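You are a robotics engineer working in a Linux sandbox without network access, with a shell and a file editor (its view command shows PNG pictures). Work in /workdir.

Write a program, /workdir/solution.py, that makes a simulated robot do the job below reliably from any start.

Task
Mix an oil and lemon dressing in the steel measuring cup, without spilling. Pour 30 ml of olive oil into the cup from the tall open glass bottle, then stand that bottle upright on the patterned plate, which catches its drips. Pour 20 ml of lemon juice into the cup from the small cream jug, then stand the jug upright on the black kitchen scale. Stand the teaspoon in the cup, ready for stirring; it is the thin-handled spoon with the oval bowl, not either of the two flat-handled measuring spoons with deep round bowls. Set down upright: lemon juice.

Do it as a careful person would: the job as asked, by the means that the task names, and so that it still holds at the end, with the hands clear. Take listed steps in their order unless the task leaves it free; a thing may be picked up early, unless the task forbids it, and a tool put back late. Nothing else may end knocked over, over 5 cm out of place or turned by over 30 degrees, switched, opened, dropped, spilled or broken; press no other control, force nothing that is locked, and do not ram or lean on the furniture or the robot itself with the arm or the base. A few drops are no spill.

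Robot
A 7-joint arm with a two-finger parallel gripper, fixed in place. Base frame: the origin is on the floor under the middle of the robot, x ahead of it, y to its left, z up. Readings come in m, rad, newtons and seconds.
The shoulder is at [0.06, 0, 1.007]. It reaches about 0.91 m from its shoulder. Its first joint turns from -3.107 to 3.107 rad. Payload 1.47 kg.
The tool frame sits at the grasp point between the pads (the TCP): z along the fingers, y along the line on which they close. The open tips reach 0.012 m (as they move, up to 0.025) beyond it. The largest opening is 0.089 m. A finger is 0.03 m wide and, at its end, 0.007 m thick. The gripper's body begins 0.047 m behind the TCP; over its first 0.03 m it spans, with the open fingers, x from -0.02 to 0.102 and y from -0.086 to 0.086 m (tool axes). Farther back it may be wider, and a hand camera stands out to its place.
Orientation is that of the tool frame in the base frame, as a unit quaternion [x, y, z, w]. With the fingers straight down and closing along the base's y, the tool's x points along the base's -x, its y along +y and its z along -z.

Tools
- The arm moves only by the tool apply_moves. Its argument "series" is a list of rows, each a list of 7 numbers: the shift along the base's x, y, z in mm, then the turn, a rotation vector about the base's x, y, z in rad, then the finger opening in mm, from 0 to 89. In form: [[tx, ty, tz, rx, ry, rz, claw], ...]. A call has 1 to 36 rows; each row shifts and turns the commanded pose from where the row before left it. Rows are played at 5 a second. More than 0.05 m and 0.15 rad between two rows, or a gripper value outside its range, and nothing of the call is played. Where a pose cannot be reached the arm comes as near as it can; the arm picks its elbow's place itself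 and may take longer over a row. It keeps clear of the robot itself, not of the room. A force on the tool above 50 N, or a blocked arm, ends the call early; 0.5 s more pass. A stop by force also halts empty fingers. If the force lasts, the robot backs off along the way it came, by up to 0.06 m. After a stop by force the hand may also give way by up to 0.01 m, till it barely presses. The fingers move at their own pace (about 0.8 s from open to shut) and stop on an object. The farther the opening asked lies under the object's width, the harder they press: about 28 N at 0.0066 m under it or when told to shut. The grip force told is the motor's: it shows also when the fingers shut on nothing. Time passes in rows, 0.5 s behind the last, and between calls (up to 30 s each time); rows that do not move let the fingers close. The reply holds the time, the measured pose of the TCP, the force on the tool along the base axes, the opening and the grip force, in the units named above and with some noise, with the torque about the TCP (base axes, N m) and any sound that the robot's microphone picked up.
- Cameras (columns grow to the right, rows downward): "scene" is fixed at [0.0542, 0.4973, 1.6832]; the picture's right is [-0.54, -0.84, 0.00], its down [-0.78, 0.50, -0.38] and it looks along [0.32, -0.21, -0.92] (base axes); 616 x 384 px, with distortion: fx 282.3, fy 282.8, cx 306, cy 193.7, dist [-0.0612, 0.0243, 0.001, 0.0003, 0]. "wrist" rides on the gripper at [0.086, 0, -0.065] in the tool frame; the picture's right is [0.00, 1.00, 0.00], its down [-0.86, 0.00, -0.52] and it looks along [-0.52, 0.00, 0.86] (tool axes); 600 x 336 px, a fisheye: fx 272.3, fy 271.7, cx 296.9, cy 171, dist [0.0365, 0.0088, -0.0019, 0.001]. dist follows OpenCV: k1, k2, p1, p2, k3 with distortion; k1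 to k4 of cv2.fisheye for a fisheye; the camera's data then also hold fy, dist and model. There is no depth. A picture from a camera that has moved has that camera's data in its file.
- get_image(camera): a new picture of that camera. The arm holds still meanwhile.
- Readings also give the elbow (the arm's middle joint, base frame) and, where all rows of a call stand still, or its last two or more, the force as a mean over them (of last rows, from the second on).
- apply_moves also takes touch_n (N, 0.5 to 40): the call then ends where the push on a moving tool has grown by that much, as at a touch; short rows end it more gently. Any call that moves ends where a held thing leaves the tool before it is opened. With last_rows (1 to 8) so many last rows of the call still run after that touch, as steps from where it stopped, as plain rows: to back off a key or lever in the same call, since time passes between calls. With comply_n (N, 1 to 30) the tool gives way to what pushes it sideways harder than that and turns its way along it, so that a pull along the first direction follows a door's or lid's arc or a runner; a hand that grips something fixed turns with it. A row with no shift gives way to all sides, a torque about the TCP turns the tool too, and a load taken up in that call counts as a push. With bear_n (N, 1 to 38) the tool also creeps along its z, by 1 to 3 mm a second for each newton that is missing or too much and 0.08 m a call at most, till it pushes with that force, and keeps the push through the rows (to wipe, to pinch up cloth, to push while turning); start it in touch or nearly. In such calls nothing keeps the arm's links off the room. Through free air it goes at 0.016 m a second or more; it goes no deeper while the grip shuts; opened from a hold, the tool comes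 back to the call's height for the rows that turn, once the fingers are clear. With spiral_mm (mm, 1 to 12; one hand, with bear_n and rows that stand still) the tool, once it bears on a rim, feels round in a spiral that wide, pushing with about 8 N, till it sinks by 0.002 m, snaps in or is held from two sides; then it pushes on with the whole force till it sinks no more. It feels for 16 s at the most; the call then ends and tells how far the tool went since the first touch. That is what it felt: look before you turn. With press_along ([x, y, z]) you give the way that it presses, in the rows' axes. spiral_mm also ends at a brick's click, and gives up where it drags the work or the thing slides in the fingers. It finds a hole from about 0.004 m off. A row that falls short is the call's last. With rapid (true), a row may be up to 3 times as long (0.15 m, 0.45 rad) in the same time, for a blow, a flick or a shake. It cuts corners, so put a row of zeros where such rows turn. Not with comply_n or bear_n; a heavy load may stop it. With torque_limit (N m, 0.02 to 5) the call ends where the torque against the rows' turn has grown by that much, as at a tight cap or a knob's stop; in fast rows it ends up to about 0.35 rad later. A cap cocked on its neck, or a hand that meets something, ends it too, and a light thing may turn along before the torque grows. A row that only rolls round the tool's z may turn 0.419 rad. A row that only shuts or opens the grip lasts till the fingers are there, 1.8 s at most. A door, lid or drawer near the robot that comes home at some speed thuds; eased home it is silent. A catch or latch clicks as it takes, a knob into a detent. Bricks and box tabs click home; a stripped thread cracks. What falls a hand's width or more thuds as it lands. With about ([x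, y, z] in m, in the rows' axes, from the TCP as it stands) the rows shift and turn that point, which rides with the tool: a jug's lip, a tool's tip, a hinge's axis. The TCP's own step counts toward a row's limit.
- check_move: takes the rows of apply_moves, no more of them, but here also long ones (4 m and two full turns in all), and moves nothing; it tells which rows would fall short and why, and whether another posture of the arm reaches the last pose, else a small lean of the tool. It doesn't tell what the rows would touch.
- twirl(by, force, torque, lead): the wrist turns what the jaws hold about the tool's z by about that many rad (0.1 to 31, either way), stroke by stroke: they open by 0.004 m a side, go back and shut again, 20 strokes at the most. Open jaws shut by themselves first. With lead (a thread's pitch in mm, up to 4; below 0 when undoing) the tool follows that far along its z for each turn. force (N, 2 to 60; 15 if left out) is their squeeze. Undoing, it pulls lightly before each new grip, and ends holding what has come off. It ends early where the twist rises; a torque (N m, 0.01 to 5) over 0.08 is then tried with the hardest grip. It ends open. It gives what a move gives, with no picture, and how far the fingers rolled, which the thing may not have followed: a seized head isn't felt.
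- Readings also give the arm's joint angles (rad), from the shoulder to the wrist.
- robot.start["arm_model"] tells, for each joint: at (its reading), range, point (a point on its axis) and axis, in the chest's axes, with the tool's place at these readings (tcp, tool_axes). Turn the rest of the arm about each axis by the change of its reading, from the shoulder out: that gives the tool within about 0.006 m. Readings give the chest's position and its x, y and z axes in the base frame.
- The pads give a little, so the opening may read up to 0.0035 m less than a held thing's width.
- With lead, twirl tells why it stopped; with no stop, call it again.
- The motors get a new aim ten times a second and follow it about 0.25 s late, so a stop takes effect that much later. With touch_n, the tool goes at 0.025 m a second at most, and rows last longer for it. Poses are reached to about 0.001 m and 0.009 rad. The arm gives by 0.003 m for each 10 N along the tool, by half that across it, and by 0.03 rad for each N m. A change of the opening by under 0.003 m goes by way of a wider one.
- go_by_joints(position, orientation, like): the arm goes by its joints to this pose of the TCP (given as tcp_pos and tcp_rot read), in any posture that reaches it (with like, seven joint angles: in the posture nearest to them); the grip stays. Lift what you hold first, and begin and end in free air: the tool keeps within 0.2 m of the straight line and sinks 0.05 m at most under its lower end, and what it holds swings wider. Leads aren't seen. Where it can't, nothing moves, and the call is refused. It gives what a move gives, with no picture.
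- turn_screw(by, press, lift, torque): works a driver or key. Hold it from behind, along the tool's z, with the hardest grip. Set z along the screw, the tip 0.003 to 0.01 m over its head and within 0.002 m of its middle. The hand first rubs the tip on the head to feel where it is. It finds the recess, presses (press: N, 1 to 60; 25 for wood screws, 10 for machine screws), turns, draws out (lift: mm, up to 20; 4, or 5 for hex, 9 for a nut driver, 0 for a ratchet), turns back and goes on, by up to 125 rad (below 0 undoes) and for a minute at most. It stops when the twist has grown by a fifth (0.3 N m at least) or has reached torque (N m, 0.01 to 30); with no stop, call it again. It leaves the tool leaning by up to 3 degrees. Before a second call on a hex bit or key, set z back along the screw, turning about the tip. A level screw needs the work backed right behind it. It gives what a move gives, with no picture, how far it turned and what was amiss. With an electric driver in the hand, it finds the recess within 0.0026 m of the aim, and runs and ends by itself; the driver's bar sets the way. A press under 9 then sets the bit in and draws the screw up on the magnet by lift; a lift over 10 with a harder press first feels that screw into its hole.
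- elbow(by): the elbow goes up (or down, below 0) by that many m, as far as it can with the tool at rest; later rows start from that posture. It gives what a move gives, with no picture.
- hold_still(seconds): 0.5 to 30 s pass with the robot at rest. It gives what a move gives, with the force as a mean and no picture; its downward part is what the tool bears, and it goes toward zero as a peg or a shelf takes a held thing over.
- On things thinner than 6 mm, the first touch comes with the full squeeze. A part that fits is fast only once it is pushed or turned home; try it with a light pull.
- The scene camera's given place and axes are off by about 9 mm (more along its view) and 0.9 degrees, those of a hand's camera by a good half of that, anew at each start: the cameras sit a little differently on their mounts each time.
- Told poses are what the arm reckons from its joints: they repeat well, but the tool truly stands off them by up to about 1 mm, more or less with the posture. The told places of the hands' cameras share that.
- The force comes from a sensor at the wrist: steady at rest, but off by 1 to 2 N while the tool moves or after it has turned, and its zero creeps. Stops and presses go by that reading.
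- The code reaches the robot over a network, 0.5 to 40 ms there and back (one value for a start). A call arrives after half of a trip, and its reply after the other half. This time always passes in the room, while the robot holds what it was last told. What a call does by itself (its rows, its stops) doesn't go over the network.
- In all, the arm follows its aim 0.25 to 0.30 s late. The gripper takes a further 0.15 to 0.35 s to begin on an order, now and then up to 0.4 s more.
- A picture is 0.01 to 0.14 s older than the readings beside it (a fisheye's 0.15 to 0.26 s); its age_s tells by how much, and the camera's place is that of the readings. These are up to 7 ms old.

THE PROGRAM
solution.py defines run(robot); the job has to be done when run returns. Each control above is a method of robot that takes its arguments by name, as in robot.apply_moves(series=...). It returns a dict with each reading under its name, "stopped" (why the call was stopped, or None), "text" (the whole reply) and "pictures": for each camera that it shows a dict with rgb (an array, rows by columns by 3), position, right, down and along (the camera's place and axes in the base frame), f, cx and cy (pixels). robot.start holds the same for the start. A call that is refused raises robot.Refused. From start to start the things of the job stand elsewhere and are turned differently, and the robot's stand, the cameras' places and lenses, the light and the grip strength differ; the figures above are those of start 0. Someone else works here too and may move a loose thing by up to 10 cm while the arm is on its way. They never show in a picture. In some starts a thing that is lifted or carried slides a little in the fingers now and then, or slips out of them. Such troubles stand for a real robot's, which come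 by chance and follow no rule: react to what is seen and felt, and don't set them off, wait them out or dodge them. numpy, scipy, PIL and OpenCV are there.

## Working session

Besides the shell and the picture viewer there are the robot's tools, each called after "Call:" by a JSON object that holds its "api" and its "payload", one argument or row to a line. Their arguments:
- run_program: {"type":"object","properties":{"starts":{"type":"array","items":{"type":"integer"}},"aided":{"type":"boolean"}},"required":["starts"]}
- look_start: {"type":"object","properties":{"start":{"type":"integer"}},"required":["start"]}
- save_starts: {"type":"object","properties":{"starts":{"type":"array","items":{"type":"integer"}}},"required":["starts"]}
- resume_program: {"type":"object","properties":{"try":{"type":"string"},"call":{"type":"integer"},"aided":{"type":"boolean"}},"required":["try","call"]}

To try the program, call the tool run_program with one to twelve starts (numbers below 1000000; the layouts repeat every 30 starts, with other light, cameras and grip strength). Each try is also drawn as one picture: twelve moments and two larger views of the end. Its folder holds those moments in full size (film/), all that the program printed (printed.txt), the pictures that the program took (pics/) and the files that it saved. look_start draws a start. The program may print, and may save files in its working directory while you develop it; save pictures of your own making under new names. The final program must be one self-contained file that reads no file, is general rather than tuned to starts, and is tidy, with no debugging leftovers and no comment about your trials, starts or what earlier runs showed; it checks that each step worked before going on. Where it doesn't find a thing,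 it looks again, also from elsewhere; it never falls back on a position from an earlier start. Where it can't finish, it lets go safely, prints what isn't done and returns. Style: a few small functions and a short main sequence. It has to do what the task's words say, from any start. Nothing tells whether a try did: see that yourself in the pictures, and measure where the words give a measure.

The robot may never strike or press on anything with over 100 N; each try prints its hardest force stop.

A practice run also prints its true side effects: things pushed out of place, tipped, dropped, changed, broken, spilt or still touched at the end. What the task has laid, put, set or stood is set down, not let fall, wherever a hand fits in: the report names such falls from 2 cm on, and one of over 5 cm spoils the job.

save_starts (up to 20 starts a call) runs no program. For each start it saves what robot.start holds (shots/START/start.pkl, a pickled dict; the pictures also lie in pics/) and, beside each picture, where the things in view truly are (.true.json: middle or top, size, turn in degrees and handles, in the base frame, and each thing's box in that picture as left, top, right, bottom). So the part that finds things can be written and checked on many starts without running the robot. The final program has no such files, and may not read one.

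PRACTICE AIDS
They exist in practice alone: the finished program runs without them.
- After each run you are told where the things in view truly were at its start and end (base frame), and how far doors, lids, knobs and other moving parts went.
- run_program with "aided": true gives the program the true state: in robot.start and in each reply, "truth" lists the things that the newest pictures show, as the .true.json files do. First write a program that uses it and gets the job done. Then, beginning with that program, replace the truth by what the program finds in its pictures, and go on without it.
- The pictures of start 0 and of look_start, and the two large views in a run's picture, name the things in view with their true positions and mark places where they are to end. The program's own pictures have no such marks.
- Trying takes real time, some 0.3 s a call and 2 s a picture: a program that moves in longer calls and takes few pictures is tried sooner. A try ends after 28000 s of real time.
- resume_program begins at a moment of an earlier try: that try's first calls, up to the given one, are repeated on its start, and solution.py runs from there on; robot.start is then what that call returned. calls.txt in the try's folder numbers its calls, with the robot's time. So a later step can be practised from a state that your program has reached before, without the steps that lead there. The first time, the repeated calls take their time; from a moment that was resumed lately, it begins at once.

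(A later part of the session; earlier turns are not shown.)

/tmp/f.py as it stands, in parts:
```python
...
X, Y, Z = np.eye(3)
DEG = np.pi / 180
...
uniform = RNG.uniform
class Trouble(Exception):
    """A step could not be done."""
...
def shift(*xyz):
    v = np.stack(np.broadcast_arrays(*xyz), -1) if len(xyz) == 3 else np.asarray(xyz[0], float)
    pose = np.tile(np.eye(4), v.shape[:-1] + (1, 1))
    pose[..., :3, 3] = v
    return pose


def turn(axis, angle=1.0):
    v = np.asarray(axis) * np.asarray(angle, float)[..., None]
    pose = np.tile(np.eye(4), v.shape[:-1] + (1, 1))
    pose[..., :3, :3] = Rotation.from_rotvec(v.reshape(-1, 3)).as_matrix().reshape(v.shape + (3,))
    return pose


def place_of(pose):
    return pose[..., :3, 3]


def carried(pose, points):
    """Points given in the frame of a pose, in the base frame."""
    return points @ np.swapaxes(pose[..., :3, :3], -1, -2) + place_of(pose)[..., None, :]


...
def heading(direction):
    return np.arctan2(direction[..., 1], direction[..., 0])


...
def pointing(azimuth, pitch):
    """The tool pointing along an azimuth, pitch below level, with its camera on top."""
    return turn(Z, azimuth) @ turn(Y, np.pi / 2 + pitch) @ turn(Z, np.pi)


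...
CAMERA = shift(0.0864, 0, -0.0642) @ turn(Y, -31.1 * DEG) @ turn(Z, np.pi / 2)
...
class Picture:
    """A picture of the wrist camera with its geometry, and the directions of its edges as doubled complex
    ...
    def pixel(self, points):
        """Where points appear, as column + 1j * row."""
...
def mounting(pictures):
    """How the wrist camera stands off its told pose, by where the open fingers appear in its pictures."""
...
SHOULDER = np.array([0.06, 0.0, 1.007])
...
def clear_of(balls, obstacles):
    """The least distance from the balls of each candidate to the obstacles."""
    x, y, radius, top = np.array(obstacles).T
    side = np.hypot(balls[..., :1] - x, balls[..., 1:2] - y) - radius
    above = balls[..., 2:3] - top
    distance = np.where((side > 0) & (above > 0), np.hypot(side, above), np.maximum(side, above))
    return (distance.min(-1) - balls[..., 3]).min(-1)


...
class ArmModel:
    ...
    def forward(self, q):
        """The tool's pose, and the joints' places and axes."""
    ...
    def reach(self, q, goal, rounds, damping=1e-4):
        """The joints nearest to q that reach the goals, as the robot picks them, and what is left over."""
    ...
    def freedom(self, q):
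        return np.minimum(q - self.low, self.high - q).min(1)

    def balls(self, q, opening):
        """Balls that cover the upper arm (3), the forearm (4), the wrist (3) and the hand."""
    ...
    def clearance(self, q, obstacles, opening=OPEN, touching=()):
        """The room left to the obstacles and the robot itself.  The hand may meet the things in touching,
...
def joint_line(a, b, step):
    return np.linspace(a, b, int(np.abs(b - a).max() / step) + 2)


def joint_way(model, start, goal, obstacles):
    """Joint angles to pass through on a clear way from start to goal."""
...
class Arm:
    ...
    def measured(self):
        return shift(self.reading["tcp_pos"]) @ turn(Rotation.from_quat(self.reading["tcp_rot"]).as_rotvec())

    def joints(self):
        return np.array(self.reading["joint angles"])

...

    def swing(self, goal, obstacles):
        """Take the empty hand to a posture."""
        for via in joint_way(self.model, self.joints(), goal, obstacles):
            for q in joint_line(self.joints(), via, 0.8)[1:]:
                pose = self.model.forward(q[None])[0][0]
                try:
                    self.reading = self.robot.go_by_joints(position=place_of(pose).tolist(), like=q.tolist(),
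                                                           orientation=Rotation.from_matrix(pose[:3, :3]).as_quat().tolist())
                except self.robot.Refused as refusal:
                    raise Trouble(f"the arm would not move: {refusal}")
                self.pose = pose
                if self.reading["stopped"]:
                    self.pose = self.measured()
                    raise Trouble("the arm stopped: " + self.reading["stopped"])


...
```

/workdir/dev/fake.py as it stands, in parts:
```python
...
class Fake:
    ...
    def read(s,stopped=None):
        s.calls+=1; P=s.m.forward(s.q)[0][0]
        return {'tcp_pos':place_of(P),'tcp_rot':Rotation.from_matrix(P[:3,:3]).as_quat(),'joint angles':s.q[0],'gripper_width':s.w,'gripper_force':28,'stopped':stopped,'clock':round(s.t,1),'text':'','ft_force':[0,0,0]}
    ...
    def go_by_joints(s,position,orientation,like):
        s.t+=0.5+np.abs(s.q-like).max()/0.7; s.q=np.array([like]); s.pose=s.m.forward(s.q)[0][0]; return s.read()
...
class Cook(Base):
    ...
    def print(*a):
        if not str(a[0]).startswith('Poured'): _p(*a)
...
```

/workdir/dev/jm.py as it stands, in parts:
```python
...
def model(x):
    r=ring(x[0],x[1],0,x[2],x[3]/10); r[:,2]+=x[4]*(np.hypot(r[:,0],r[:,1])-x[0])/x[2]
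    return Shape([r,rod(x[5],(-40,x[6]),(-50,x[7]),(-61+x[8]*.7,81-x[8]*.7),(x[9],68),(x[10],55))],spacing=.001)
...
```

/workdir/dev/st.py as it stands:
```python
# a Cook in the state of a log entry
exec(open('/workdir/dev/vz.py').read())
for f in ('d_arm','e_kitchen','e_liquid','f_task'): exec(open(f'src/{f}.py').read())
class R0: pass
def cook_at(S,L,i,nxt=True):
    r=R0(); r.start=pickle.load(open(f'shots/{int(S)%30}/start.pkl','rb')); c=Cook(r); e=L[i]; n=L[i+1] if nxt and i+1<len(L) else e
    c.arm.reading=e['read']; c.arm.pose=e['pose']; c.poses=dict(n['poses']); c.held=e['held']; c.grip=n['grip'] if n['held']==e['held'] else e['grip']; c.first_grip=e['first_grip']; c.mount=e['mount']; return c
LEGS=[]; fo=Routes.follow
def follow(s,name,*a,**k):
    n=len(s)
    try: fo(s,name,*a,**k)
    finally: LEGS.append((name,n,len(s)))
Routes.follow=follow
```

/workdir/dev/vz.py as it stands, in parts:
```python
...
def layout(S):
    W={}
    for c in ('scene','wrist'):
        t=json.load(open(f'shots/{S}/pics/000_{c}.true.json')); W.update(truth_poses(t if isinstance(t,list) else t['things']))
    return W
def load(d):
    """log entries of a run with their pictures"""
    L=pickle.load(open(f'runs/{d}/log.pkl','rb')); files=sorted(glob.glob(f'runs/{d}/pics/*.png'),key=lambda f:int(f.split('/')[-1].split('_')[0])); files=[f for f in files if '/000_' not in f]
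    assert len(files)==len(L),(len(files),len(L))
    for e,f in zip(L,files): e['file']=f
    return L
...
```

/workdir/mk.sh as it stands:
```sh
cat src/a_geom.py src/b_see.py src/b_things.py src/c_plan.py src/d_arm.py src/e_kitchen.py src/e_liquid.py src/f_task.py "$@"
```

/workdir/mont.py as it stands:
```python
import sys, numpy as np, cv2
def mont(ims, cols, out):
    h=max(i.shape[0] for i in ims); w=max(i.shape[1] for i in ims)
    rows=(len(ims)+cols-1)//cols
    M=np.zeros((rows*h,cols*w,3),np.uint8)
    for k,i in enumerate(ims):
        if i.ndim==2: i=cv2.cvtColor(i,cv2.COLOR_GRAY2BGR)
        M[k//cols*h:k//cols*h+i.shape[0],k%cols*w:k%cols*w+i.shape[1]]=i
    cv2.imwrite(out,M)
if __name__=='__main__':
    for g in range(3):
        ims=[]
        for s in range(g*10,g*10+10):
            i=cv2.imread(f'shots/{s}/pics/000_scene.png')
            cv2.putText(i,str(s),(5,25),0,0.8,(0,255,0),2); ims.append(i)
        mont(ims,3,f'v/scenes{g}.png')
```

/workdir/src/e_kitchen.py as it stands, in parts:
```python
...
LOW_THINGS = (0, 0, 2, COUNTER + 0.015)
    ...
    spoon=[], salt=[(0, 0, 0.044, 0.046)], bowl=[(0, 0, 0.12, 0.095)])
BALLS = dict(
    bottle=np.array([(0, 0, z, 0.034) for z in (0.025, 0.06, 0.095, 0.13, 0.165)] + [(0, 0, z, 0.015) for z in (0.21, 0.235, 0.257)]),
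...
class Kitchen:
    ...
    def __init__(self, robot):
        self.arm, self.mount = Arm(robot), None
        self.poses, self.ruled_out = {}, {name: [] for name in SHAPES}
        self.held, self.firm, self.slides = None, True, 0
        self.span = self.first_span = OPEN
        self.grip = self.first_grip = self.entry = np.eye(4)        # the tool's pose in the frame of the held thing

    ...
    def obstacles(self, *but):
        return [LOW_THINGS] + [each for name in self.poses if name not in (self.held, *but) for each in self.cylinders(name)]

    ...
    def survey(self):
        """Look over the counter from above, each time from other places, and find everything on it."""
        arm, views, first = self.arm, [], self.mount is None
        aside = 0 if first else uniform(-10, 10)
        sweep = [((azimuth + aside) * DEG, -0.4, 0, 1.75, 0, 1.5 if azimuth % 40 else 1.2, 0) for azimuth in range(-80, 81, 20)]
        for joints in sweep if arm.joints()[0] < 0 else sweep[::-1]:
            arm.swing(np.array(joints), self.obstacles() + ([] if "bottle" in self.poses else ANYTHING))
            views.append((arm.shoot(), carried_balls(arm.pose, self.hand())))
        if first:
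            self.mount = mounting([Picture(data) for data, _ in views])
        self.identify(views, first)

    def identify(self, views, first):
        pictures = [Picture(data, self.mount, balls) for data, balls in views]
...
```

Call:
{"api": "run_program", "payload": {
  "starts": [8,18],
  "aided": true
}}

```text
start 8: the program ran to its end; ended at 10 s after 8 calls; force stops 0; side effects: none; picture: runs/018_start8/film.png
truly, at the start (base frame, m): olive oil bottle middle [0.612, 0.077, 1.034], turned 114.0 degrees; steel measuring cup middle [0.286, 0.211, 0.932], turned -145.0 degrees; salad plate middle [0.286, 0.681, 0.911], turned -44.0 degrees; lemon juice jug middle [0.017, 0.473, 0.95], turned -158.0 degrees; kitchen scale pan top [0.591, 0.651, 0.918], turned -45.0 degrees; teaspoon middle [0.562, 0.202, 0.907], turned 41.0 degrees; big measuring spoon middle [0.403, 0.396, 0.909], turned -45.0 degrees; small measuring spoon middle [0.445, 0.438, 0.906], turned -45.0 degrees
truly, at the end (base frame, m): olive oil bottle middle [0.612, 0.077, 1.034], turned 114.0 degrees; steel measuring cup middle [0.286, 0.211, 0.932], turned -145.0 degrees; salad plate middle [0.286, 0.681, 0.911], turned -44.0 degrees; lemon juice jug middle [0.017, 0.473, 0.95], turned -158.0 degrees; kitchen scale pan top [0.591, 0.651, 0.918], turned -45.0 degrees; teaspoon middle [0.562, 0.202, 0.907], turned 41.0 degrees; big measuring spoon middle [0.403, 0.396, 0.909], turned -45.0 degrees; small measuring spoon middle [0.445, 0.438, 0.906], turned -45.0 degrees

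start 18: the program ran to its end; ended at 11 s after 8 calls; force stops 0; side effects: none; picture: runs/018_start18/film.png
truly, at the start (base frame, m): olive oil bottle middle [0.435, -0.147, 1.034], turned 26.0 degrees; steel measuring cup middle [0.36, 0.11, 0.932], turned -85.0 degrees; salad plate middle [0.632, 0.261, 0.911], turned -99.0 degrees; lemon juice jug middle [0.325, 0.392, 0.95], turned 108.0 degrees; kitchen scale pan top [0.937, 0.05, 0.918], turned -90.0 degrees; teaspoon middle [0.572, -0.125, 0.907], turned 167.0 degrees
truly, at the end (base frame, m): olive oil bottle middle [0.435, -0.147, 1.034], turned 26.0 degrees; steel measuring cup middle [0.36, 0.11, 0.932], turned -85.0 degrees; salad plate middle [0.632, 0.261, 0.911], turned -99.0 degrees; lemon juice jug middle [0.325, 0.392, 0.95], turned 108.0 degrees; kitchen scale pan top [0.937, 0.05, 0.918], turned -90.0 degrees; teaspoon middle [0.572, -0.125, 0.907], turned 167.0 degrees
```

```bash
cd /workdir; cat > /tmp/t.py <<'E'
import pickle,numpy as np,cv2
rows=[]
for S in (8,18):
    seen,shots=pickle.load(open(f'runs/018_start{S}/seen.pkl','rb'))
    for n,t in seen.items():
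        c=t.get('centre',t.get('top'))
        if c is None or c[2]>1.1: print(S,n,{k:v for k,v in t.items() if k not in('name','box')})
    rows.append(np.hstack([cv2.resize(s['rgb'][::-1,::-1,::-1],None,fx=.8,fy=.8) for s in shots[::-1]]))
cv2.imwrite('v/s.png',np.vstack(rows))
E
python3 /tmp/t.py
```

```text
(no output)
```

View /workdir/v/s.png

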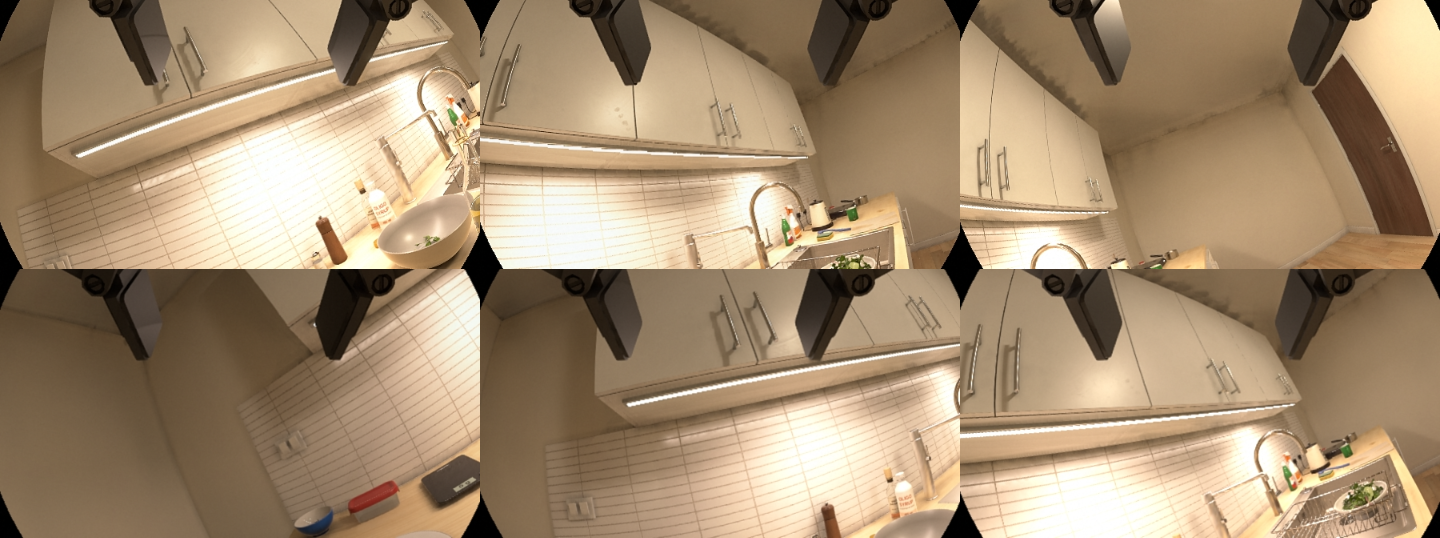

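```bash
cd /workdir; cat > /tmp/t.py <<'E'
exec(open('/workdir/dev/vz.py').read())
from scipy.optimize import least_squares
P={};K={}
for S in (8,18):
    seen,shots=pickle.load(open(f'runs/018_start{S}/seen.pkl','rb')); P[S]=[Picture(s) for s in shots[::-1]]; K[S]=layout(S)['scale']
    print(S,'shoulder',carried(inv(K[S]),SHOULDER[None])[0],{n:carried(inv(K[S]),np.array([t.get('centre',t.get('top'))]))[0].round(3) for n,t in seen.items() if n in('pepper mill','grey bowl','salad box','blue bowl','salt shaker')})
def px(col,row,x,y): return (599-(x-480*col)/.8)+1j*(335-(y-269*row)/.8)
def tri(obs):
    f=least_squares(lambda X:np.concatenate([[(d:=P[(8,18)[r]][c].pixel(carried(K[(8,18)[r]],X[None])[0])-px(c,r,x,y)).real,d.imag] for c,r,x,y in obs]),[0,0,.6]); return f.x.round(3),np.abs(f.fun).max().round(1)
print('corner',tri([(0,0,44,152),(1,1,596,395),(0,1,293,328)]))
print('back corner',tri([(0,0,86,177),(1,1,633,426),(0,1,312,353)]))
print('handle R bottom',tri([(0,0,205,75),(1,0,503,105),(2,0,1003,196),(1,1,772,345),(2,1,1016,395)]))
print('door gap bottom',tri([(0,0,190,98),(1,1,756,360),(2,1,995,413)]))
for S in range(30):
    if S!=28:
        k=layout(S).get('scale')
        if k is not None: print(S,carried(inv(k),SHOULDER[None])[0][:2].round(2),int(round(heading(k[:3,0])/DEG)),end='; ')
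E
python3 /tmp/t.py
```

```text
8 shoulder [-0.8181 -0.0849  0.107 ] {}
18 shoulder [-0.8593 -0.05    0.107 ] {}
corner (array([-0.142,  0.202,  0.586]), np.float64(12.6))
back corner (array([0.078, 0.204, 0.574]), np.float64(7.2))
handle R bottom (array([ 697024.158, -231122.878,  377645.235]), np.float64(122.0))
door gap bottom (array([-0.021, -0.189,  0.66 ]), np.float64(16.0))
0 [-0.76 -0.04] 45; 1 [-0.67  0.  ] 0; 2 [-0.75 -0.1 ] 0; 3 [-0.82 -0.1 ] 45; 4 [-0.75 -0.04] 45; 5 [-0.82 -0.08] 45; 6 [-0.8  -0.02] 0; 7 [-0.82  0.1 ] -45; 8 [-0.82 -0.08] 45; 9 [-0.82 -0.1 ] 45; 10 [-0.8   0.15] 0; 11 [-0.77 -0.04] 45; 12 [-0.8   0.07] 0; 13 [-0.8  -0.01] 0; 14 [-0.75 -0.04] 45; 15 [-0.8  -0.02] 0; 16 [-0.8   0.18] 0; 17 [-0.77  0.08] -45; 18 [-0.86 -0.05] 0; 19 [-0.87  0.  ] 0; 20 [-0.82 -0.15] 45; 21 [-0.8   0.05] 0; 22 [-0.75 -0.04] 45; 23 [-0.76 -0.04] 45; 24 [-0.82  0.07] 45; 25 [-0.69  0.04] -45; 26 [-0.72  0.  ] 0; 27 [-0.7  0. ] 0; 29 [-0.82 -0.01] 45; 
```

```bash
cd /workdir; cat >> /tmp/t.py <<'E'
print()
print('18 corner',tri([(1,1,596,395),(0,1,293,328)]),'back',tri([(1,1,633,426),(0,1,312,353)]))
print('18 handle',tri([(1,1,772,345),(2,1,1016,395)]),'gap',tri([(1,1,756,360),(2,1,995,413)]))
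print('8 handle',tri([(0,0,205,75),(1,0,503,105),(2,0,1003,196)]),tri([(0,0,205,75),(1,0,503,105)]),'gap2',tri([(0,0,317,60),(1,0,636,139)]))
for S in (8,18): print([carried(inv(K[S]),p.position[None])[0].round(2) for p in P[S]])
import glob
for f in sorted(glob.glob('runs/012_start*/*.pkl')+glob.glob('runs/013_start*/*.pkl')+glob.glob('runs/014_start*/*.pkl')):
    L=pickle.load(open(f,'rb')); T={t['name']:t for e in L for t in (e.get('truth') or e.get('read',{}).get('truth') or [])}; S=int(f.split('start')[1].split('/')[0]); k=layout(S).get('scale')
    if k is None: continue
    n=k[:3,0]; print(S%30,{m[:4]:round(float((np.array(T[m].get('centre',T[m].get('top')))-SHOULDER)@n),2) for m in ('top drawer','pepper mill','kitchen scale','salad plate','teaspoon','olive oil bottle') if m in T})
E
python3 /tmp/t.py | tail -36
```

```text
0 [-0.76 -0.04] 45; 1 [-0.67  0.  ] 0; 2 [-0.75 -0.1 ] 0; 3 [-0.82 -0.1 ] 45; 4 [-0.75 -0.04] 45; 5 [-0.82 -0.08] 45; 6 [-0.8  -0.02] 0; 7 [-0.82  0.1 ] -45; 8 [-0.82 -0.08] 45; 9 [-0.82 -0.1 ] 45; 10 [-0.8   0.15] 0; 11 [-0.77 -0.04] 45; 12 [-0.8   0.07] 0; 13 [-0.8  -0.01] 0; 14 [-0.75 -0.04] 45; 15 [-0.8  -0.02] 0; 16 [-0.8   0.18] 0; 17 [-0.77  0.08] -45; 18 [-0.86 -0.05] 0; 19 [-0.87  0.  ] 0; 20 [-0.82 -0.15] 45; 21 [-0.8   0.05] 0; 22 [-0.75 -0.04] 45; 23 [-0.76 -0.04] 45; 24 [-0.82  0.07] 45; 25 [-0.69  0.04] -45; 26 [-0.72  0.  ] 0; 27 [-0.7  0. ] 0; 29 [-0.82 -0.01] 45; 
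18 corner (array([-0.146,  0.196,  0.598]), np.float64(2.3)) back (array([0.162, 0.21 , 0.609]), np.float64(0.6))
18 handle (array([-0.149, -0.242,  0.643]), np.float64(0.2)) gap (array([-0.129, -0.196,  0.616]), np.float64(1.6))
8 handle (array([ 830318.678, -315029.55 ,  422971.511]), np.float64(131.9)) (array([-0.11 , -0.192,  0.635]), np.float64(1.8)) gap2 (array([-0.089, -0.543,  0.602]), np.float64(0.1))
[array([-0.53, -0.07,  0.33]), array([-0.61, -0.26,  0.37]), array([-0.76, -0.4 ,  0.38])]
[array([-0.67,  0.16,  0.33]), array([-0.58, -0.03,  0.38]), array([-0.59, -0.23,  0.38])]
10 {'sala': 0.59, 'teas': 0.64, 'oliv': 0.32}
11 {'sala': 0.6, 'teas': 0.61, 'oliv': 0.33}
0 {'sala': 0.65, 'teas': 0.54, 'oliv': 0.33}
1 {'kitc': 0.67, 'sala': 0.49, 'teas': 0.5, 'oliv': 0.27}
2 {'sala': 0.6, 'teas': 0.64, 'oliv': 0.26}
3 {}
4 {'sala': 0.65, 'teas': 0.64, 'oliv': 0.41}
5 {'sala': 0.55, 'teas': 0.72, 'oliv': 0.39}
6 {'sala': 0.67, 'teas': 0.55, 'oliv': 0.38}
7 {'sala': 0.61, 'teas': 0.56, 'oliv': 0.41}
8 {'sala': 0.64, 'teas': 0.5, 'oliv': 0.44}
9 {'sala': 0.56, 'teas': 0.49, 'oliv': 0.32}
12 {'sala': 0.67, 'teas': 0.57, 'oliv': 0.28}
13 {'sala': 0.68, 'teas': 0.6, 'oliv': 0.24}
14 {'sala': 0.58, 'teas': 0.57, 'oliv': 0.27}
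15 {'sala': 0.65, 'teas': 0.69, 'oliv': 0.29}
16 {'sala': 0.63, 'teas': 0.51, 'oliv': 0.29}
17 {'sala': 0.56, 'teas': 0.55, 'oliv': 0.38}
18 {'sala': 0.57, 'teas': 0.51, 'oliv': 0.38}
19 {'sala': 0.67, 'teas': 0.45, 'oliv': 0.4}
20 {'sala': 0.73, 'teas': 0.54, 'oliv': 0.38}
21 {'sala': 0.59, 'teas': 0.61, 'oliv': 0.34}
22 {'sala': 0.55, 'teas': 0.63, 'oliv': 0.42}
3 {'sala': 0.61, 'teas': 0.51, 'oliv': 0.25}
23 {'sala': 0.55, 'teas': 0.56, 'oliv': 0.3}
24 {'sala': 0.6, 'teas': 0.53, 'oliv': 0.43}
25 {'kitc': 0.68, 'sala': 0.52, 'teas': 0.47, 'oliv': 0.22}
26 {'sala': 0.5, 'teas': 0.59, 'oliv': 0.29}
27 {'kitc': 0.7, 'sala': 0.53, 'teas': 0.63, 'oliv': 0.37}
29 {'sala': 0.63, 'teas': 0.51, 'oliv': 0.4}
```

```bash
cd /workdir; cat > /tmp/t.py <<'E'
exec(open('/workdir/dev/vz.py').read())
import collections
seen=collections.defaultdict(dict)
for f in glob.glob('runs/01[2-6]_*/*.pkl'):
    L=pickle.load(open(f,'rb')); S=int(f.split('start')[1].split('/')[0]); k=layout(S).get('scale')
    if k is None: continue
    for e in L[:12]:
        for t in (e.get('truth') or []): seen[t['name']].setdefault(S,(carried(inv(k),np.array([t.get('centre',t.get('top'))]))[0],t.get('size')))
for f in glob.glob('shots/*/pics/*.true.json'):
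    t=json.load(open(f)); t=t if isinstance(t,list) else t['things']; S=int(f.split('/')[1]); k=layout(S).get('scale')
    if k is not None:
        for x in t: seen[x['name']].setdefault(S,(carried(inv(k),np.array([x.get('centre',x.get('top'))]))[0],x.get('size')))
for f in glob.glob('runs/01[5-6]_*/log.pkl'):
    L=pickle.load(open(f,'rb')); S=int(f.split('start')[1].split('/')[0]); k=layout(S).get('scale')
    for e in L:
        for t in (e.get('truth') or []): seen[t['name']].setdefault(S,(carried(inv(k),np.array([t.get('centre',t.get('top'))]))[0],t.get('size')))
for n,d in seen.items():
    P=np.array([v[0] for v in d.values()]); print(n,len(P),P.min(0).round(2),P.max(0).round(2),next(iter(d.values()))[1])
E
python3 /tmp/t.py; cat dev/fake.py
```

```text
olive oil bottle 39 [-0.57 -0.52  0.13] [-0.32 -0.16  0.13] [0.064, 0.064, 0.268]
steel measuring cup 39 [-0.58 -0.25  0.03] [-0.37  0.12  0.03] [0.117, 0.084, 0.065]
salad plate 39 [-0.29  0.17  0.01] [-0.09  0.35  0.01] [0.23, 0.226, 0.021]
lemon juice jug 39 [-0.59  0.06  0.05] [-0.39  0.4   0.05] [0.115, 0.075, 0.1]
kitchen scale pan 39 [ 0.02 -0.    0.02] [0.02 0.   0.02] [0.146, 0.14]
teaspoon 39 [-0.41 -0.3   0.01] [-0.06 -0.06  0.01] [0.14, 0.029, 0.014]
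big measuring spoon 39 [-0.3  -0.05  0.01] [-0.29 -0.05  0.01] [0.15, 0.043, 0.018]
small measuring spoon 39 [-0.24 -0.05  0.01] [-0.23 -0.05  0.01] [0.138, 0.03, 0.013]
radish sprout 30 [-0.19 -0.43  0.01] [-0.18 -0.43  0.01] [0.065, 0.038, 0.012]
lettuce leaf 28 [-0.23 -0.52  0.02] [-0.21 -0.48  0.02] [0.054, 0.046, 0.023]
grey bowl 29 [-0.19 -0.47  0.05] [-0.18 -0.47  0.05] [0.235, 0.231, 0.093]
pak choi leaf 22 [-0.2  -0.5   0.01] [-0.15 -0.45  0.01] [0.066, 0.031, 0.01]
cress sprig 20 [-0.19 -0.53  0.02] [-0.15 -0.49  0.02] [0.064, 0.044, 0.034]
wire hook hanger 5 [-0.46 -0.86  0.04] [-0.46 -0.81  0.04] [0.044, 0.052, 0.078]
salt dish 22 [-0.08 -0.29  0.02] [ 0.04 -0.15  0.02] [0.09, 0.088, 0.046]
kitchen scale tare button 28 [-0.09 -0.06  0.02] [-0.09 -0.05  0.02] None
kitchen scale 22 [-0.   -0.    0.01] [0.   0.   0.01] [0.17, 0.22, 0.018]
tongs 21 [-0.15  0.38  0.02] [-0.03  0.53  0.02] [0.269, 0.045, 0.03]
top drawer 17 [-0.37  0.25 -0.12] [-0.25  0.39 -0.12] None
salt shaker 20 [ 0.13 -0.32  0.04] [ 0.13 -0.32  0.04] [0.042, 0.042, 0.088]
whisk 19 [-0.14  0.48  0.02] [-0.02  0.62  0.02] [0.216, 0.042, 0.04]
lid 20 [ 0.04 -0.5   0.01] [0.23 0.34 0.06] [0.17, 0.098, 0.017]
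salad box 20 [0.11 0.2  0.03] [0.23 0.34 0.03] [0.162, 0.09, 0.061]
cherry tomato 15 [0.1  0.4  0.02] [0.21 0.56 0.02] [0.03, 0.03, 0.027]
blue bowl 11 [0.12 0.42 0.03] [0.19 0.56 0.03] [0.15, 0.148, 0.068]
second drawer 8 [-0.37  0.25 -0.26] [-0.25  0.38 -0.26] None
pepper mill 20 [ 0.14 -0.4   0.09] [ 0.14 -0.4   0.09] [0.056, 0.056, 0.18]

# kinematic stand-in for the robot with stubbed perception: python3 /tmp/f.py START...
import json,sys,pickle,traceback
np.set_printoptions(precision=3, suppress=True, linewidth=170)
class Fake:
    class Refused(Exception): pass
    def __init__(s,S):
        s.start=pickle.load(open(f'shots/{S}/start.pkl','rb')); s.m=ArmModel(s.start); s.q=np.array([s.start['joint angles']]); s.pose=s.m.forward(s.q)[0][0]; s.t=0; s.w=0.089; s.calls=0; s.pics=0
        s.true={**pickle.load(open('dev/found_0.pkl','rb')),**pickle.load(open('dev/found_1.pkl','rb'))}[int(S)%30]; s.V=dict(bottle=0,jug=0); s.N=dict(bottle=0,jug=0); s.flow=dict(bottle=(RNG.normal(84.1,.2),4.6,29),jug=(RNG.normal(68.3,1),1.2,3.4))
    def read(s,stopped=None):
        s.calls+=1; P=s.m.forward(s.q)[0][0]
        return {'tcp_pos':place_of(P),'tcp_rot':Rotation.from_matrix(P[:3,:3]).as_quat(),'joint angles':s.q[0],'gripper_width':s.w,'gripper_force':28,'stopped':stopped,'clock':round(s.t,1),'text':'','ft_force':[0,0,0]}
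    def apply_moves(s,series,touch_n=None):
        assert 1<=len(series)<=36; c=s.cook; stop=None
        for r in series:
            r=np.array(r); assert norm(r[:3])<=50 and norm(r[3:6])<=0.15,r
            s.pose=moved(s.pose,r[:3]/1000,r[3:6]); s.q,e=s.m.reach(s.q,s.pose[None],3); s.t+=0.2
            if touch_n==3 and c.held and traceback.extract_stack()[-4].name=='let_down' and (s.pose@inv(c.grip))[2,3]-FOOT*norm((s.pose@inv(c.grip))[:2,2])<s.restz: stop='touch'; break
        s.w=r[6]/1000
        if s.w==0: s.w=WIDTHS[c.held or min(WIDTHS,key=lambda n:norm((place_of(c.poses[n])-place_of(s.pose@inv(c.grip)))))]
        s.t+=0.5
        return s.read(stop)
    def go_by_joints(s,position,orientation,like):
        s.t+=0.5+np.abs(s.q-like).max()/0.7; s.q=np.array([like]); s.pose=s.m.forward(s.q)[0][0]; return s.read()
    def sleep(s,t):
        s.t+=t; c=s.cook; n=c.held
        if traceback.extract_stack()[-2].name!='tip': return
        tilt=np.arccos((s.pose@inv(c.grip))[2,2])/DEG; on,tau,dr=s.flow[n]
        s.V[n]+=max(0,(tilt-on-RNG.normal(0,2.5/dr if n=='bottle' else .5))*dr-s.V[n])*(1-np.exp(-(t+1.1)/tau)); s.N[n]+=1
    def get_image(s,camera): s.pics+=1; return {'pictures':{camera:None}}
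Base=Cook; import os; SLIDE=float(os.environ.get('SLIDE',0))
class Cook(Base):
    def __init__(s,r): super().__init__(r); r.cook=s; s.r=r; s.mount=np.eye(4); global R; R=r
    def look(s):
        s.arm.shoot()
        if s.from_the_side() and uniform()<SLIDE:
            jug=s.held=='jug'; m=shift(0,0,s.grip[2,3]); g=s.grip
            if not jug or g[2,3]<.067: g=shift(0,0,.004)@turn(Y,-.03*jug)@g
            g=m@turn(X,uniform(-.02,.07)*(1+jug)*np.sign(g[1,2]))@inv(m)@g
            if abs(gap(s.first_grip,g)[1][0])<(.4 if jug else .22): s.grip=g; s.slides+=1
            s.firm=s.grip[2,3]-s.first_grip[2,3]<.035
    def release(s,rest):
        P=s.held_pose(); piv=(s.grip-s.first_grip)[2,2]/DEG
        if piv>3: print('    release',s.held,'pivot %.0f lean %.0f'%(piv,norm(P[:2,2])/DEG))
        super().release(rest)
    def note_hold(s,name): s.held,s.firm,s.slides,s.span=name,True,0,s.arm.width()
    def identify(s,v,f):
        if not s.poses: s.poses=dict(s.r.true)
        else: print('   RESURVEY')
    def find(s,name,pictures,o=None): s.poses[name]=shift(*RNG.normal(0,.0015,2),0)@s.poses[name]; return True
    def let_down(s,level): s.r.restz=level; return super().let_down(level)
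    def turn_jug(s,*a): print('   TURN'); super().turn_jug(*a)
def read_level(p,c):
    o,j=R.V['bottle'],R.V['jug']; return depth(o+j)+.00235-.00085*(j>.3)+RNG.normal(0,.0002),(.1*(o>2),0,.15*(j>.3))
CLOSE_UPS['cup'].settle=lambda p,c,*a,**k:(c,.7); CLOSE_UPS['spoon'].pick=lambda *a:(None,.7)
if __name__=='__main__':
    pl=Base.plan; LEGS=[]; fo=Routes.follow
    def follow(s,name,*a,**k): LEGS.append((name,len(s))); fo(s,name,*a,**k)
    Routes.follow=follow
    def plan(*a,**k):
        t=time.time(); who='/'.join(f.name for f in traceback.extract_stack()[-3:-1])
        try: r=pl(*a,**k)
        except Trouble: print('   PLAN FAIL',who,LEGS[-4:]); raise
        finally: T[who]=T.get(who,0)+time.time()-t
        if hasattr(r,'first_grip') and r.score()[0]<-1.5: print('   ',who,'free %.2f cost %.2f'%(r.freedom[0],r.cost[0]))
        if 'dose' in who: ray=place_of(R.cook.poses['cup'])+.01*Z-place_of(r.goal[0]@CAMERA); VW.append('%.0f/%.0f'%(norm(ray)*1000,np.arcsin(-ray[2]/norm(ray))/DEG))
        return r
    Cook.plan=staticmethod(plan); _p=print
    def print(*a):
        if not str(a[0]).startswith('Poured'): _p(*a)
    for S in sys.argv[1:]:
        f=Fake(S); time.sleep=f.sleep; t=time.time(); T={}; VW=[]; run(f); print('END',S,'robot %.0f s, %d calls, %d pics, cpu %.0f'%(f.t,f.calls,f.pics,time.time()-t),'%.1f %.1f'%tuple(f.V.values()),*f.N.values(),*VW); sys.stdout.flush()
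    print({k:round(v,1) for k,v in T.items()})
```

```bash
cd /workdir; cat >> /tmp/t.py <<'E'
print()
for n in ('top drawer','salad box','tongs'): print(n,{S:tuple(v[0][:2].round(2).tolist()) for S,v in sorted(seen[n].items())})
E
python3 /tmp/t.py | tail -3
```

```text
top drawer {0: (-0.26, 0.3), 1: (-0.29, 0.3), 3: (-0.37, 0.25), 4: (-0.25, 0.3), 5: (-0.37, 0.27), 7: (-0.37, 0.26), 8: (-0.37, 0.36), 9: (-0.37, 0.34), 10: (-0.37, 0.35), 13: (-0.37, 0.39), 14: (-0.3, 0.3), 15: (-0.37, 0.38), 16: (-0.37, 0.38), 17: (-0.37, 0.34), 22: (-0.25, 0.3), 27: (-0.26, 0.3), 37: (-0.37, 0.26)}
salad box {0: (0.21, 0.25), 1: (0.19, 0.25), 2: (0.16, 0.25), 3: (0.11, 0.2), 4: (0.22, 0.25), 5: (0.11, 0.22), 6: (0.11, 0.33), 7: (0.11, 0.21), 8: (0.11, 0.31), 9: (0.11, 0.29), 10: (0.11, 0.3), 11: (0.16, 0.25), 12: (0.11, 0.32), 13: (0.11, 0.34), 14: (0.18, 0.25), 15: (0.11, 0.33), 16: (0.11, 0.34), 17: (0.11, 0.29), 22: (0.23, 0.25), 27: (0.21, 0.25)}
tongs {0: (-0.05, 0.43), 1: (-0.08, 0.43), 2: (-0.1, 0.43), 3: (-0.15, 0.38), 4: (-0.04, 0.43), 5: (-0.15, 0.4), 6: (-0.15, 0.51), 7: (-0.15, 0.39), 8: (-0.15, 0.49), 9: (-0.15, 0.47), 10: (-0.15, 0.48), 11: (-0.1, 0.43), 12: (-0.15, 0.51), 13: (-0.15, 0.53), 14: (-0.08, 0.43), 15: (-0.15, 0.51), 16: (-0.15, 0.52), 17: (-0.15, 0.47), 22: (-0.03, 0.43), 27: (-0.05, 0.43), 37: (-0.15, 0.39)}
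```

```bash
cd /workdir; python3 - <<'E'
def sub(f,a,b):
    s=open('src/'+f).read(); assert s.count(a)==1,(f,a,s.count(a)); open('src/'+f,'w').write(s.replace(a,b))
K='e_kitchen.py'
sub('c_plan.py','''    """The least distance from the balls of each candidate to the obstacles."""''','''    """The least distance from the balls of each candidate to the obstacles.  One that hangs overhead has
    minus the height of its bottom for a top."""''')
sub('c_plan.py','above = balls[..., 2:3] - top','above = np.sign(top) * balls[..., 2:3] - top')
sub(K,'''BALLS = dict(''','''FIXTURES = [            # in the frame of the scale, which faces away from the wall: cupboards, wall, things along it
    (19.84, 0, 20, -1.49), (20.16, 0, 20, 2), (0.17, -0.38, 0.1, 1.09), (0.2, -0.75, 0.27, 1.27), (0.2, 0.4, 0.2, 0.97)]
BALLS = dict(''')
sub(K,'self.poses, self.ruled_out = {}, {name','self.poses, self.fixtures, self.ruled_out = {}, [], {name')
sub(K,'return [LOW_THINGS] + [each','return [LOW_THINGS, *self.fixtures] + [each')
sub(K,'''        if first:
            self.mount = mounting([Picture(data) for data, _ in views])
        self.identify(views, first)
''','''        if first:
            self.mount = mounting([Picture(data) for data, _ in views])
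        self.identify(views, first)
        self.fixtures = self.fixtures or [(*place_of(self.poses["scale"] @ shift(x, y, 0))[:2], *size) for x, y, *size in FIXTURES]
''')
s=open('src/d_arm.py').read(); a=s.index('    def swing(self')
s=s[:a]+'''    def assume(self, q):
        """Go straight to a posture.  Tells why the robot did not get there, if it didn't."""
        pose = self.model.forward(q[None])[0][0]
        try:
            self.reading = self.robot.go_by_joints(position=place_of(pose).tolist(), like=q.tolist(),
                                                   orientation=Rotation.from_matrix(pose[:3, :3]).as_quat().tolist())
        except self.robot.Refused as refusal:
            return str(refusal)
        self.pose = self.measured() if self.reading["stopped"] else pose
        return self.reading["stopped"]

    def swing(self, goal, obstacles):
        """Take the empty hand to a posture, or back off if something is in the way."""
        for via in joint_way(self.model, self.joints(), goal, obstacles):
            for q in joint_line(self.joints(), via, 0.8)[1:]:
                last = self.joints()
                stop = self.assume(q)
                if stop:
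                    self.assume(last)
                    raise Trouble("the arm stopped: " + stop)
'''
open('src/d_arm.py','w').write(s)
s=open('dev/fake.py').read()
s=s.replace("RNG.normal(84.1,.2),4.6,29","RNG.normal(83.85,.2),3.5,25").replace("RNG.normal(68.3,1),1.2,3.4","RNG.normal(68.3,.7),.4,3.3").replace("(t+1.1)","(t+.45)").replace(".00235-.00085",".00222-.001").replace("s.first_grip","s.entry").replace("'first_grip'","'entry'").replace("s.grip[2,3]-s.entry[2,3]<.035","s.grip[2,3]-s.entry[2,3]<.035")
open('dev/fake.py','w').write(s)
E
sed -n '/^def joint_way/,$p' src/c_plan.py | head -8; sh mk.sh dev/fake.py > /tmp/f.py; export OMP_NUM_THREADS=1; (SLIDE=.15 python3 /tmp/f.py 0 1 2 3 4 6 7 8 9 10 > /tmp/a.txt 2>&1 & SLIDE=.15 python3 /tmp/f.py 18 19 20 21 23 24 25 26 27 29 > /tmp/b.txt 2>&1; wait); cat /tmp/a.txt /tmp/b.txt
```

```text
def joint_way(model, start, goal, obstacles):
    """Joint angles to pass through on a clear way from start to goal."""
    need = min(0.05, model.clearance(np.array([start, goal]), obstacles).min() - 0.004)

    def free(a, b):
        return model.clearance(joint_line(a, b, 0.05), obstacles).min() >= need

    if free(start, goal):
    release bottle pivot 4 lean 0
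    release jug pivot 7 lean 0
END 0 robot 256 s, 131 calls, 52 pics, cpu 52 29.4 19.8 3 4 245/58 219/58
END 1 robot 251 s, 132 calls, 50 pics, cpu 46 29.0 19.3 3 3 252/59 213/57
    release bottle pivot 10 lean 0
    pick_up/take free 0.23 cost 2.21
END 2 robot 323 s, 166 calls, 62 pics, cpu 54 29.6 19.8 6 6 262/58 190/59
    pick_up/take free 0.49 cost 2.66
    release jug pivot 19 lean 0
END 3 robot 290 s, 150 calls, 56 pics, cpu 44 30.3 19.9 4 5 262/56 211/58
   PLAN FAIL pick_up/take [('leave', 346), ('before', 782), ('before', 775), ('before', 772)]
   TURN
    release jug pivot 7 lean 4
END 4 robot 253 s, 129 calls, 54 pics, cpu 55 28.9 20.6 3 2 250/59 213/57
END 6 robot 287 s, 140 calls, 54 pics, cpu 49 28.4 19.8 5 3 265/55 203/60
    release bottle pivot 5 lean 1
    release jug pivot 10 lean 1
Trouble: the arm has no clear way.
   RESURVEY
END 7 robot 321 s, 169 calls, 69 pics, cpu 52 29.4 20.8 4 3 262/57 204/59
    release jug pivot 6 lean 7
END 8 robot 240 s, 120 calls, 50 pics, cpu 46 29.9 19.0 3 3 265/56 197/60
    release bottle pivot 5 lean 0
   PLAN FAIL pick_up/take [('lift', 3), ('to_cup', 1500), ('poise', 353), ('pour', 127)]
   TURN
    release jug pivot 13 lean 0
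END 9 robot 296 s, 148 calls, 60 pics, cpu 56 29.1 19.2 5 3 249/58 225/59
   PLAN FAIL pick_up/take [('lift', 5), ('to_cup', 1500), ('poise', 227), ('pour', 95)]
   TURN
    release jug pivot 18 lean 6
    pick_up/take free 0.37 cost 2.71
END 10 robot 300 s, 151 calls, 60 pics, cpu 57 30.1 18.6 5 3 232/54 222/56
{'pick_up/take': 14.1, 'take/line_up': 8.5, 'pour/find_again': 7.3, 'attempt/pour': 6.5, 'pour/dose': 0.3, 'set_down/find_again': 4.2, 'set_down/put': 3.0, 'turn_jug/turn_jug': 4.7, 'turn_jug/take': 2.2, 'stand_spoon/find_again': 2.3, 'attempt/stand_spoon': 1.6}
    release jug pivot 7 lean 0
END 18 robot 260 s, 132 calls, 52 pics, cpu 52 29.0 20.0 3 4 228/57 200/57
    release bottle pivot 12 lean 0
    pick_up/take free 0.33 cost 3.28
   TURN
END 19 robot 363 s, 196 calls, 70 pics, cpu 58 30.5 21.3 8 5 233/57 211/56
    release bottle pivot 11 lean 1
END 20 robot 250 s, 125 calls, 50 pics, cpu 52 29.2 20.9 4 2 248/58 208/57
   PLAN FAIL take/line_up [('lift', 1), ('before', 1), ('grasp', 1), ('lift', 1)]
   TURN
END 21 robot 308 s, 163 calls, 59 pics, cpu 65 29.7 18.5 4 3 224/55 219/58
END 23 robot 265 s, 135 calls, 52 pics, cpu 47 29.2 19.4 4 3 244/60 264/58
Trouble: the arm has no clear way.
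   RESURVEY
Trouble: the arm has no clear way.
   RESURVEY
    release jug pivot 11 lean 0
END 24 robot 305 s, 160 calls, 72 pics, cpu 49 30.6 19.3 3 5 265/59 202/61
    release bottle pivot 8 lean 0
   PLAN FAIL pick_up/take [('before', 49), ('grasp', 7), ('lift', 1), ('to_cup', 1500)]
   TURN
END 25 robot 283 s, 147 calls, 56 pics, cpu 57 29.4 20.4 4 2 215/56 201/59
    pick_up/take free 0.31 cost 2.32
    release jug pivot 23 lean 2
END 26 robot 298 s, 149 calls, 56 pics, cpu 41 30.2 20.2 3 6 263/56 211/58
   PLAN FAIL pick_up/take [('lift', 340), ('to_cup', 1500), ('poise', 616), ('pour', 165)]
   TURN
END 27 robot 281 s, 144 calls, 58 pics, cpu 66 29.4 19.0 3 4 261/56 231/60
   PLAN FAIL pick_up/take [('before', 140), ('grasp', 7), ('before', 120), ('grasp', 1)]
   TURN
    release jug pivot 8 lean 1
END 29 robot 296 s, 150 calls, 58 pics, cpu 58 29.8 18.3 3 4 225/58 218/51
{'pick_up/take': 13.7, 'take/line_up': 9.0, 'pour/find_again': 7.2, 'attempt/pour': 6.3, 'pour/dose': 0.3, 'set_down/find_again': 4.3, 'set_down/put': 2.5, 'turn_jug/turn_jug': 4.4, 'turn_jug/take': 1.8, 'stand_spoon/find_again': 3.1, 'attempt/stand_spoon': 2.7}
```

```bash
cd /workdir; cat >> dev/fake.py <<'E'
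E
python3 - <<'E'
s=open('/workdir/dev/fake.py').read()
s=s.replace("        if not str(a[0]).startswith('Poured'): _p(*a)","        if str(a[0]).startswith('Trouble'): _p('/'.join(f.name for f in traceback.extract_tb(sys.exc_info()[2])),end=' ')\n        if not str(a[0]).startswith('Poured'): _p(*a)")
open('/workdir/dev/fake.py','w').write(s)
E
sh mk.sh dev/fake.py > /tmp/f.py; export OMP_NUM_THREADS=1; (SLIDE=.15 python3 /tmp/f.py 7 7 7 11 12 13 14 > /tmp/a.txt 2>&1 & SLIDE=.15 python3 /tmp/f.py 24 24 24 15 16 17 > /tmp/b.txt 2>&1; wait); grep -hv "release\|^{" /tmp/a.txt /tmp/b.txt; grep -h TROUBLE runs/016_start7/notes.txt
```

```text
END 7 robot 285 s, 151 calls, 54 pics, cpu 50 28.9 19.9 3 5 259/60 203/51
END 7 robot 289 s, 153 calls, 54 pics, cpu 41 29.5 19.3 5 3 202/54 202/56
END 7 robot 271 s, 136 calls, 54 pics, cpu 41 29.8 21.6 4 4 234/59 216/52
END 11 robot 254 s, 130 calls, 50 pics, cpu 45 29.7 20.1 4 2 265/52 211/58
END 12 robot 228 s, 115 calls, 46 pics, cpu 49 28.4 19.5 2 2 266/58 224/59
END 13 robot 265 s, 139 calls, 52 pics, cpu 48 30.3 19.5 3 4 213/55 208/61
END 14 robot 298 s, 153 calls, 56 pics, cpu 32 28.8 20.1 5 4 265/54 221/56
END 24 robot 244 s, 122 calls, 50 pics, cpu 50 29.5 18.6 3 3 238/51 221/59
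END 24 robot 303 s, 152 calls, 58 pics, cpu 43 29.5 18.5 6 4 249/51 254/52
    pick_up/take free 0.29 cost 2.25
END 24 robot 251 s, 125 calls, 50 pics, cpu 39 29.6 19.8 4 2 262/51 219/60
END 15 robot 244 s, 121 calls, 50 pics, cpu 49 29.8 20.1 3 3 229/60 199/60
   PLAN FAIL pick_up/take [('leave', 1177), ('before', 17), ('before', 19), ('before', 22)]
   TURN
END 16 robot 315 s, 165 calls, 62 pics, cpu 61 29.3 20.2 4 5 255/55 217/58
    pick_up/take free 0.11 cost 2.32
END 17 robot 257 s, 128 calls, 52 pics, cpu 39 29.3 20.7 3 4 239/59 211/58
 52   364 TROUBLE set_down/put/let_down/release/release the jug did not stay where it was put
 64   436 TROUBLE set_down/pick_up/take/line_up/locate the jug is not to be seen where it was
 75   498 TROUBLE set_down/pick_up/confirm the jug is not where it seemed to be
 86   553 TROUBLE set_down/pick_up/confirm the jug is not where it seemed to be
 97   613 TROUBLE set_down/pick_up/confirm the jug is not where it seemed to be
108   668 TROUBLE set_down/pick_up/confirm the jug is not where it seemed to be
```

```bash
cd /workdir; cat > /tmp/hook.py <<'E'
_jw=joint_way
def joint_way(model,start,goal,obstacles):
    try: return _jw(model,start,goal,obstacles)
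    except NoWay:
        import pickle,os; pickle.dump((model,start,goal,obstacles),open('/tmp/jw_%d_%d.pkl'%(os.getpid(),time.time()),'wb')); raise
E
sh mk.sh /tmp/hook.py dev/fake.py > /tmp/f.py; export OMP_NUM_THREADS=1; (SLIDE=.15 python3 /tmp/f.py 0 1 2 3 4 6 7 > /tmp/a.txt 2>&1 & SLIDE=.15 python3 /tmp/f.py 18 19 20 21 23 24 > /tmp/b.txt 2>&1; wait); grep -h Trouble /tmp/a.txt /tmp/b.txt; ls /tmp/jw_*
```

```text
attempt/set_down/confirm/<genexpr>/look_over/keep Trouble: the arm has no clear way.
attempt/pour/pick_up/confirm/<genexpr>/look_over/keep Trouble: the arm has no clear way.
attempt/pour/pick_up/confirm/<genexpr>/look_over/keep Trouble: the arm has no clear way.ls: cannot access '/tmp/jw_*': No such file or directory
```

```bash
cd /workdir; cat > /tmp/t.py <<'E'
exec(open('/workdir/dev/st.py').read())
def counts(c,name,mix,count=1500):
    model, here = c.arm.model, np.tile(c.arm.joints(), (count, 1))
    cameras = pointing(uniform(-np.pi, np.pi, count), uniform(60, 90, count) * DEG) @ turn(Z, uniform(0, np.pi, count))
    poses = shift(place_of(c.poses[name])) @ cameras @ shift(0, 0, -uniform(0.3, 0.42, count)) @ inv(CAMERA)
    seeds=here if not mix else here+uniform(-.3,1.3,(count,1)).clip(0,1)*(np.array([heading(place_of(c.poses[name])-SHOULDER),-.4,0,1.75,0,1.5,0])-here)
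    q, error = model.reach(seeds, poses, 20, 1e-3); a=error<1e-3; b=a&(model.freedom(q)>.15); d=b&(model.clearance(q,c.obstacles())>.05)
    return '%d/%d/%d %.1f'%(a.sum(),b.sum(),d.sum(),norm(q-here,axis=1)[d].min() if d.any() else 9)
for S in (0,7,11,17,22,9):
    L=load(f'016_start{S}')
    for i,e in enumerate(L):
        if 'look_over' in e['tag'] and 'look_over' not in L[i-1]['tag']:
            c=cook_at(S,L,i-1); c.held=None; c.fixtures=[(*place_of(c.poses["scale"] @ shift(x, y, 0))[:2], *size) for x, y, *size in FIXTURES]
            cam=np.array(e['position']); d=np.array(e['along']); hit=cam+d*(.9-cam[2])/d[2]; name=min(c.poses,key=lambda n:norm(place_of(c.poses[n])-hit))
            print(S,i,name,counts(c,name,0),'|',counts(c,name,1))
E
OMP_NUM_THREADS=1 python3 /tmp/t.py | column -c 160
```

```text
bash: column: command not found
Exception ignored on flushing sys.stdout:
BrokenPipeError: [Errno 32] Broken pipe
```

```bash
cd /workdir; OMP_NUM_THREADS=1 python3 /tmp/t.py | paste - - -
```

```text
0 9 bottle 976/902/89 1.7 | 1066/1011/156 1.8	0 32 plate 475/456/77 0.5 | 507/490/143 0.4	0 50 scale 252/244/197 1.2 | 374/368/309 0.8
0 57 cup 826/781/586 1.4 | 1087/1023/716 1.4	7 18 bottle 699/685/182 0.4 | 729/709/192 0.4	7 35 plate 624/605/154 0.4 | 643/635/154 0.5
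7 62 jug 390/376/271 0.8 | 462/443/321 0.9	7 74 jug 384/346/126 2.2 | 455/442/331 1.8	7 85 jug 465/448/387 0.7 | 487/470/401 0.7
7 96 jug 398/373/206 2.1 | 462/447/350 1.8	7 107 jug 506/492/432 0.7 | 454/436/381 0.7	11 9 bottle 953/932/124 1.6 | 946/926/165 1.5
11 28 plate 487/470/62 0.4 | 522/512/157 0.5	11 50 scale 331/320/223 0.6 | 374/364/313 0.5	11 64 spoon 641/628/271 1.4 | 718/704/514 1.4
11 76 spoon 616/594/222 1.6 | 683/672/490 1.4	11 82 cup 1081/1019/806 1.2 | 1194/1122/790 1.2	17 9 bottle 650/444/0 9.0 | 682/612/94 2.1
17 19 bottle 835/822/155 0.6 | 774/755/156 0.9	17 39 plate 644/604/167 0.4 | 722/707/180 0.5	17 63 scale 334/323/276 0.6 | 400/387/318 0.8
17 77 spoon 568/457/84 2.2 | 697/666/388 1.8	17 83 cup 1288/1190/437 1.4 | 1299/1206/496 1.6	22 9 bottle 782/770/82 1.6 | 875/853/192 1.5
22 20 bottle 892/879/273 1.1 | 899/878/272 1.1	22 37 plate 530/483/102 0.4 | 665/642/141 0.6	22 61 scale 423/413/292 0.5 | 433/421/336 0.6
22 75 spoon 698/684/213 1.5 | 743/728/464 1.3	22 88 spoon 609/572/98 1.8 | 770/750/423 1.6	22 94 cup 967/715/301 1.3 | 1101/955/547 1.3
9 9 bottle 889/880/129 1.6 | 927/904/187 1.6	9 30 plate 427/385/107 1.1 | 557/536/146 1.2	9 48 scale 207/194/154 0.5 | 288/269/232 0.6
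9 55 cup 960/900/587 1.3 | 1157/1088/709 1.3		
```

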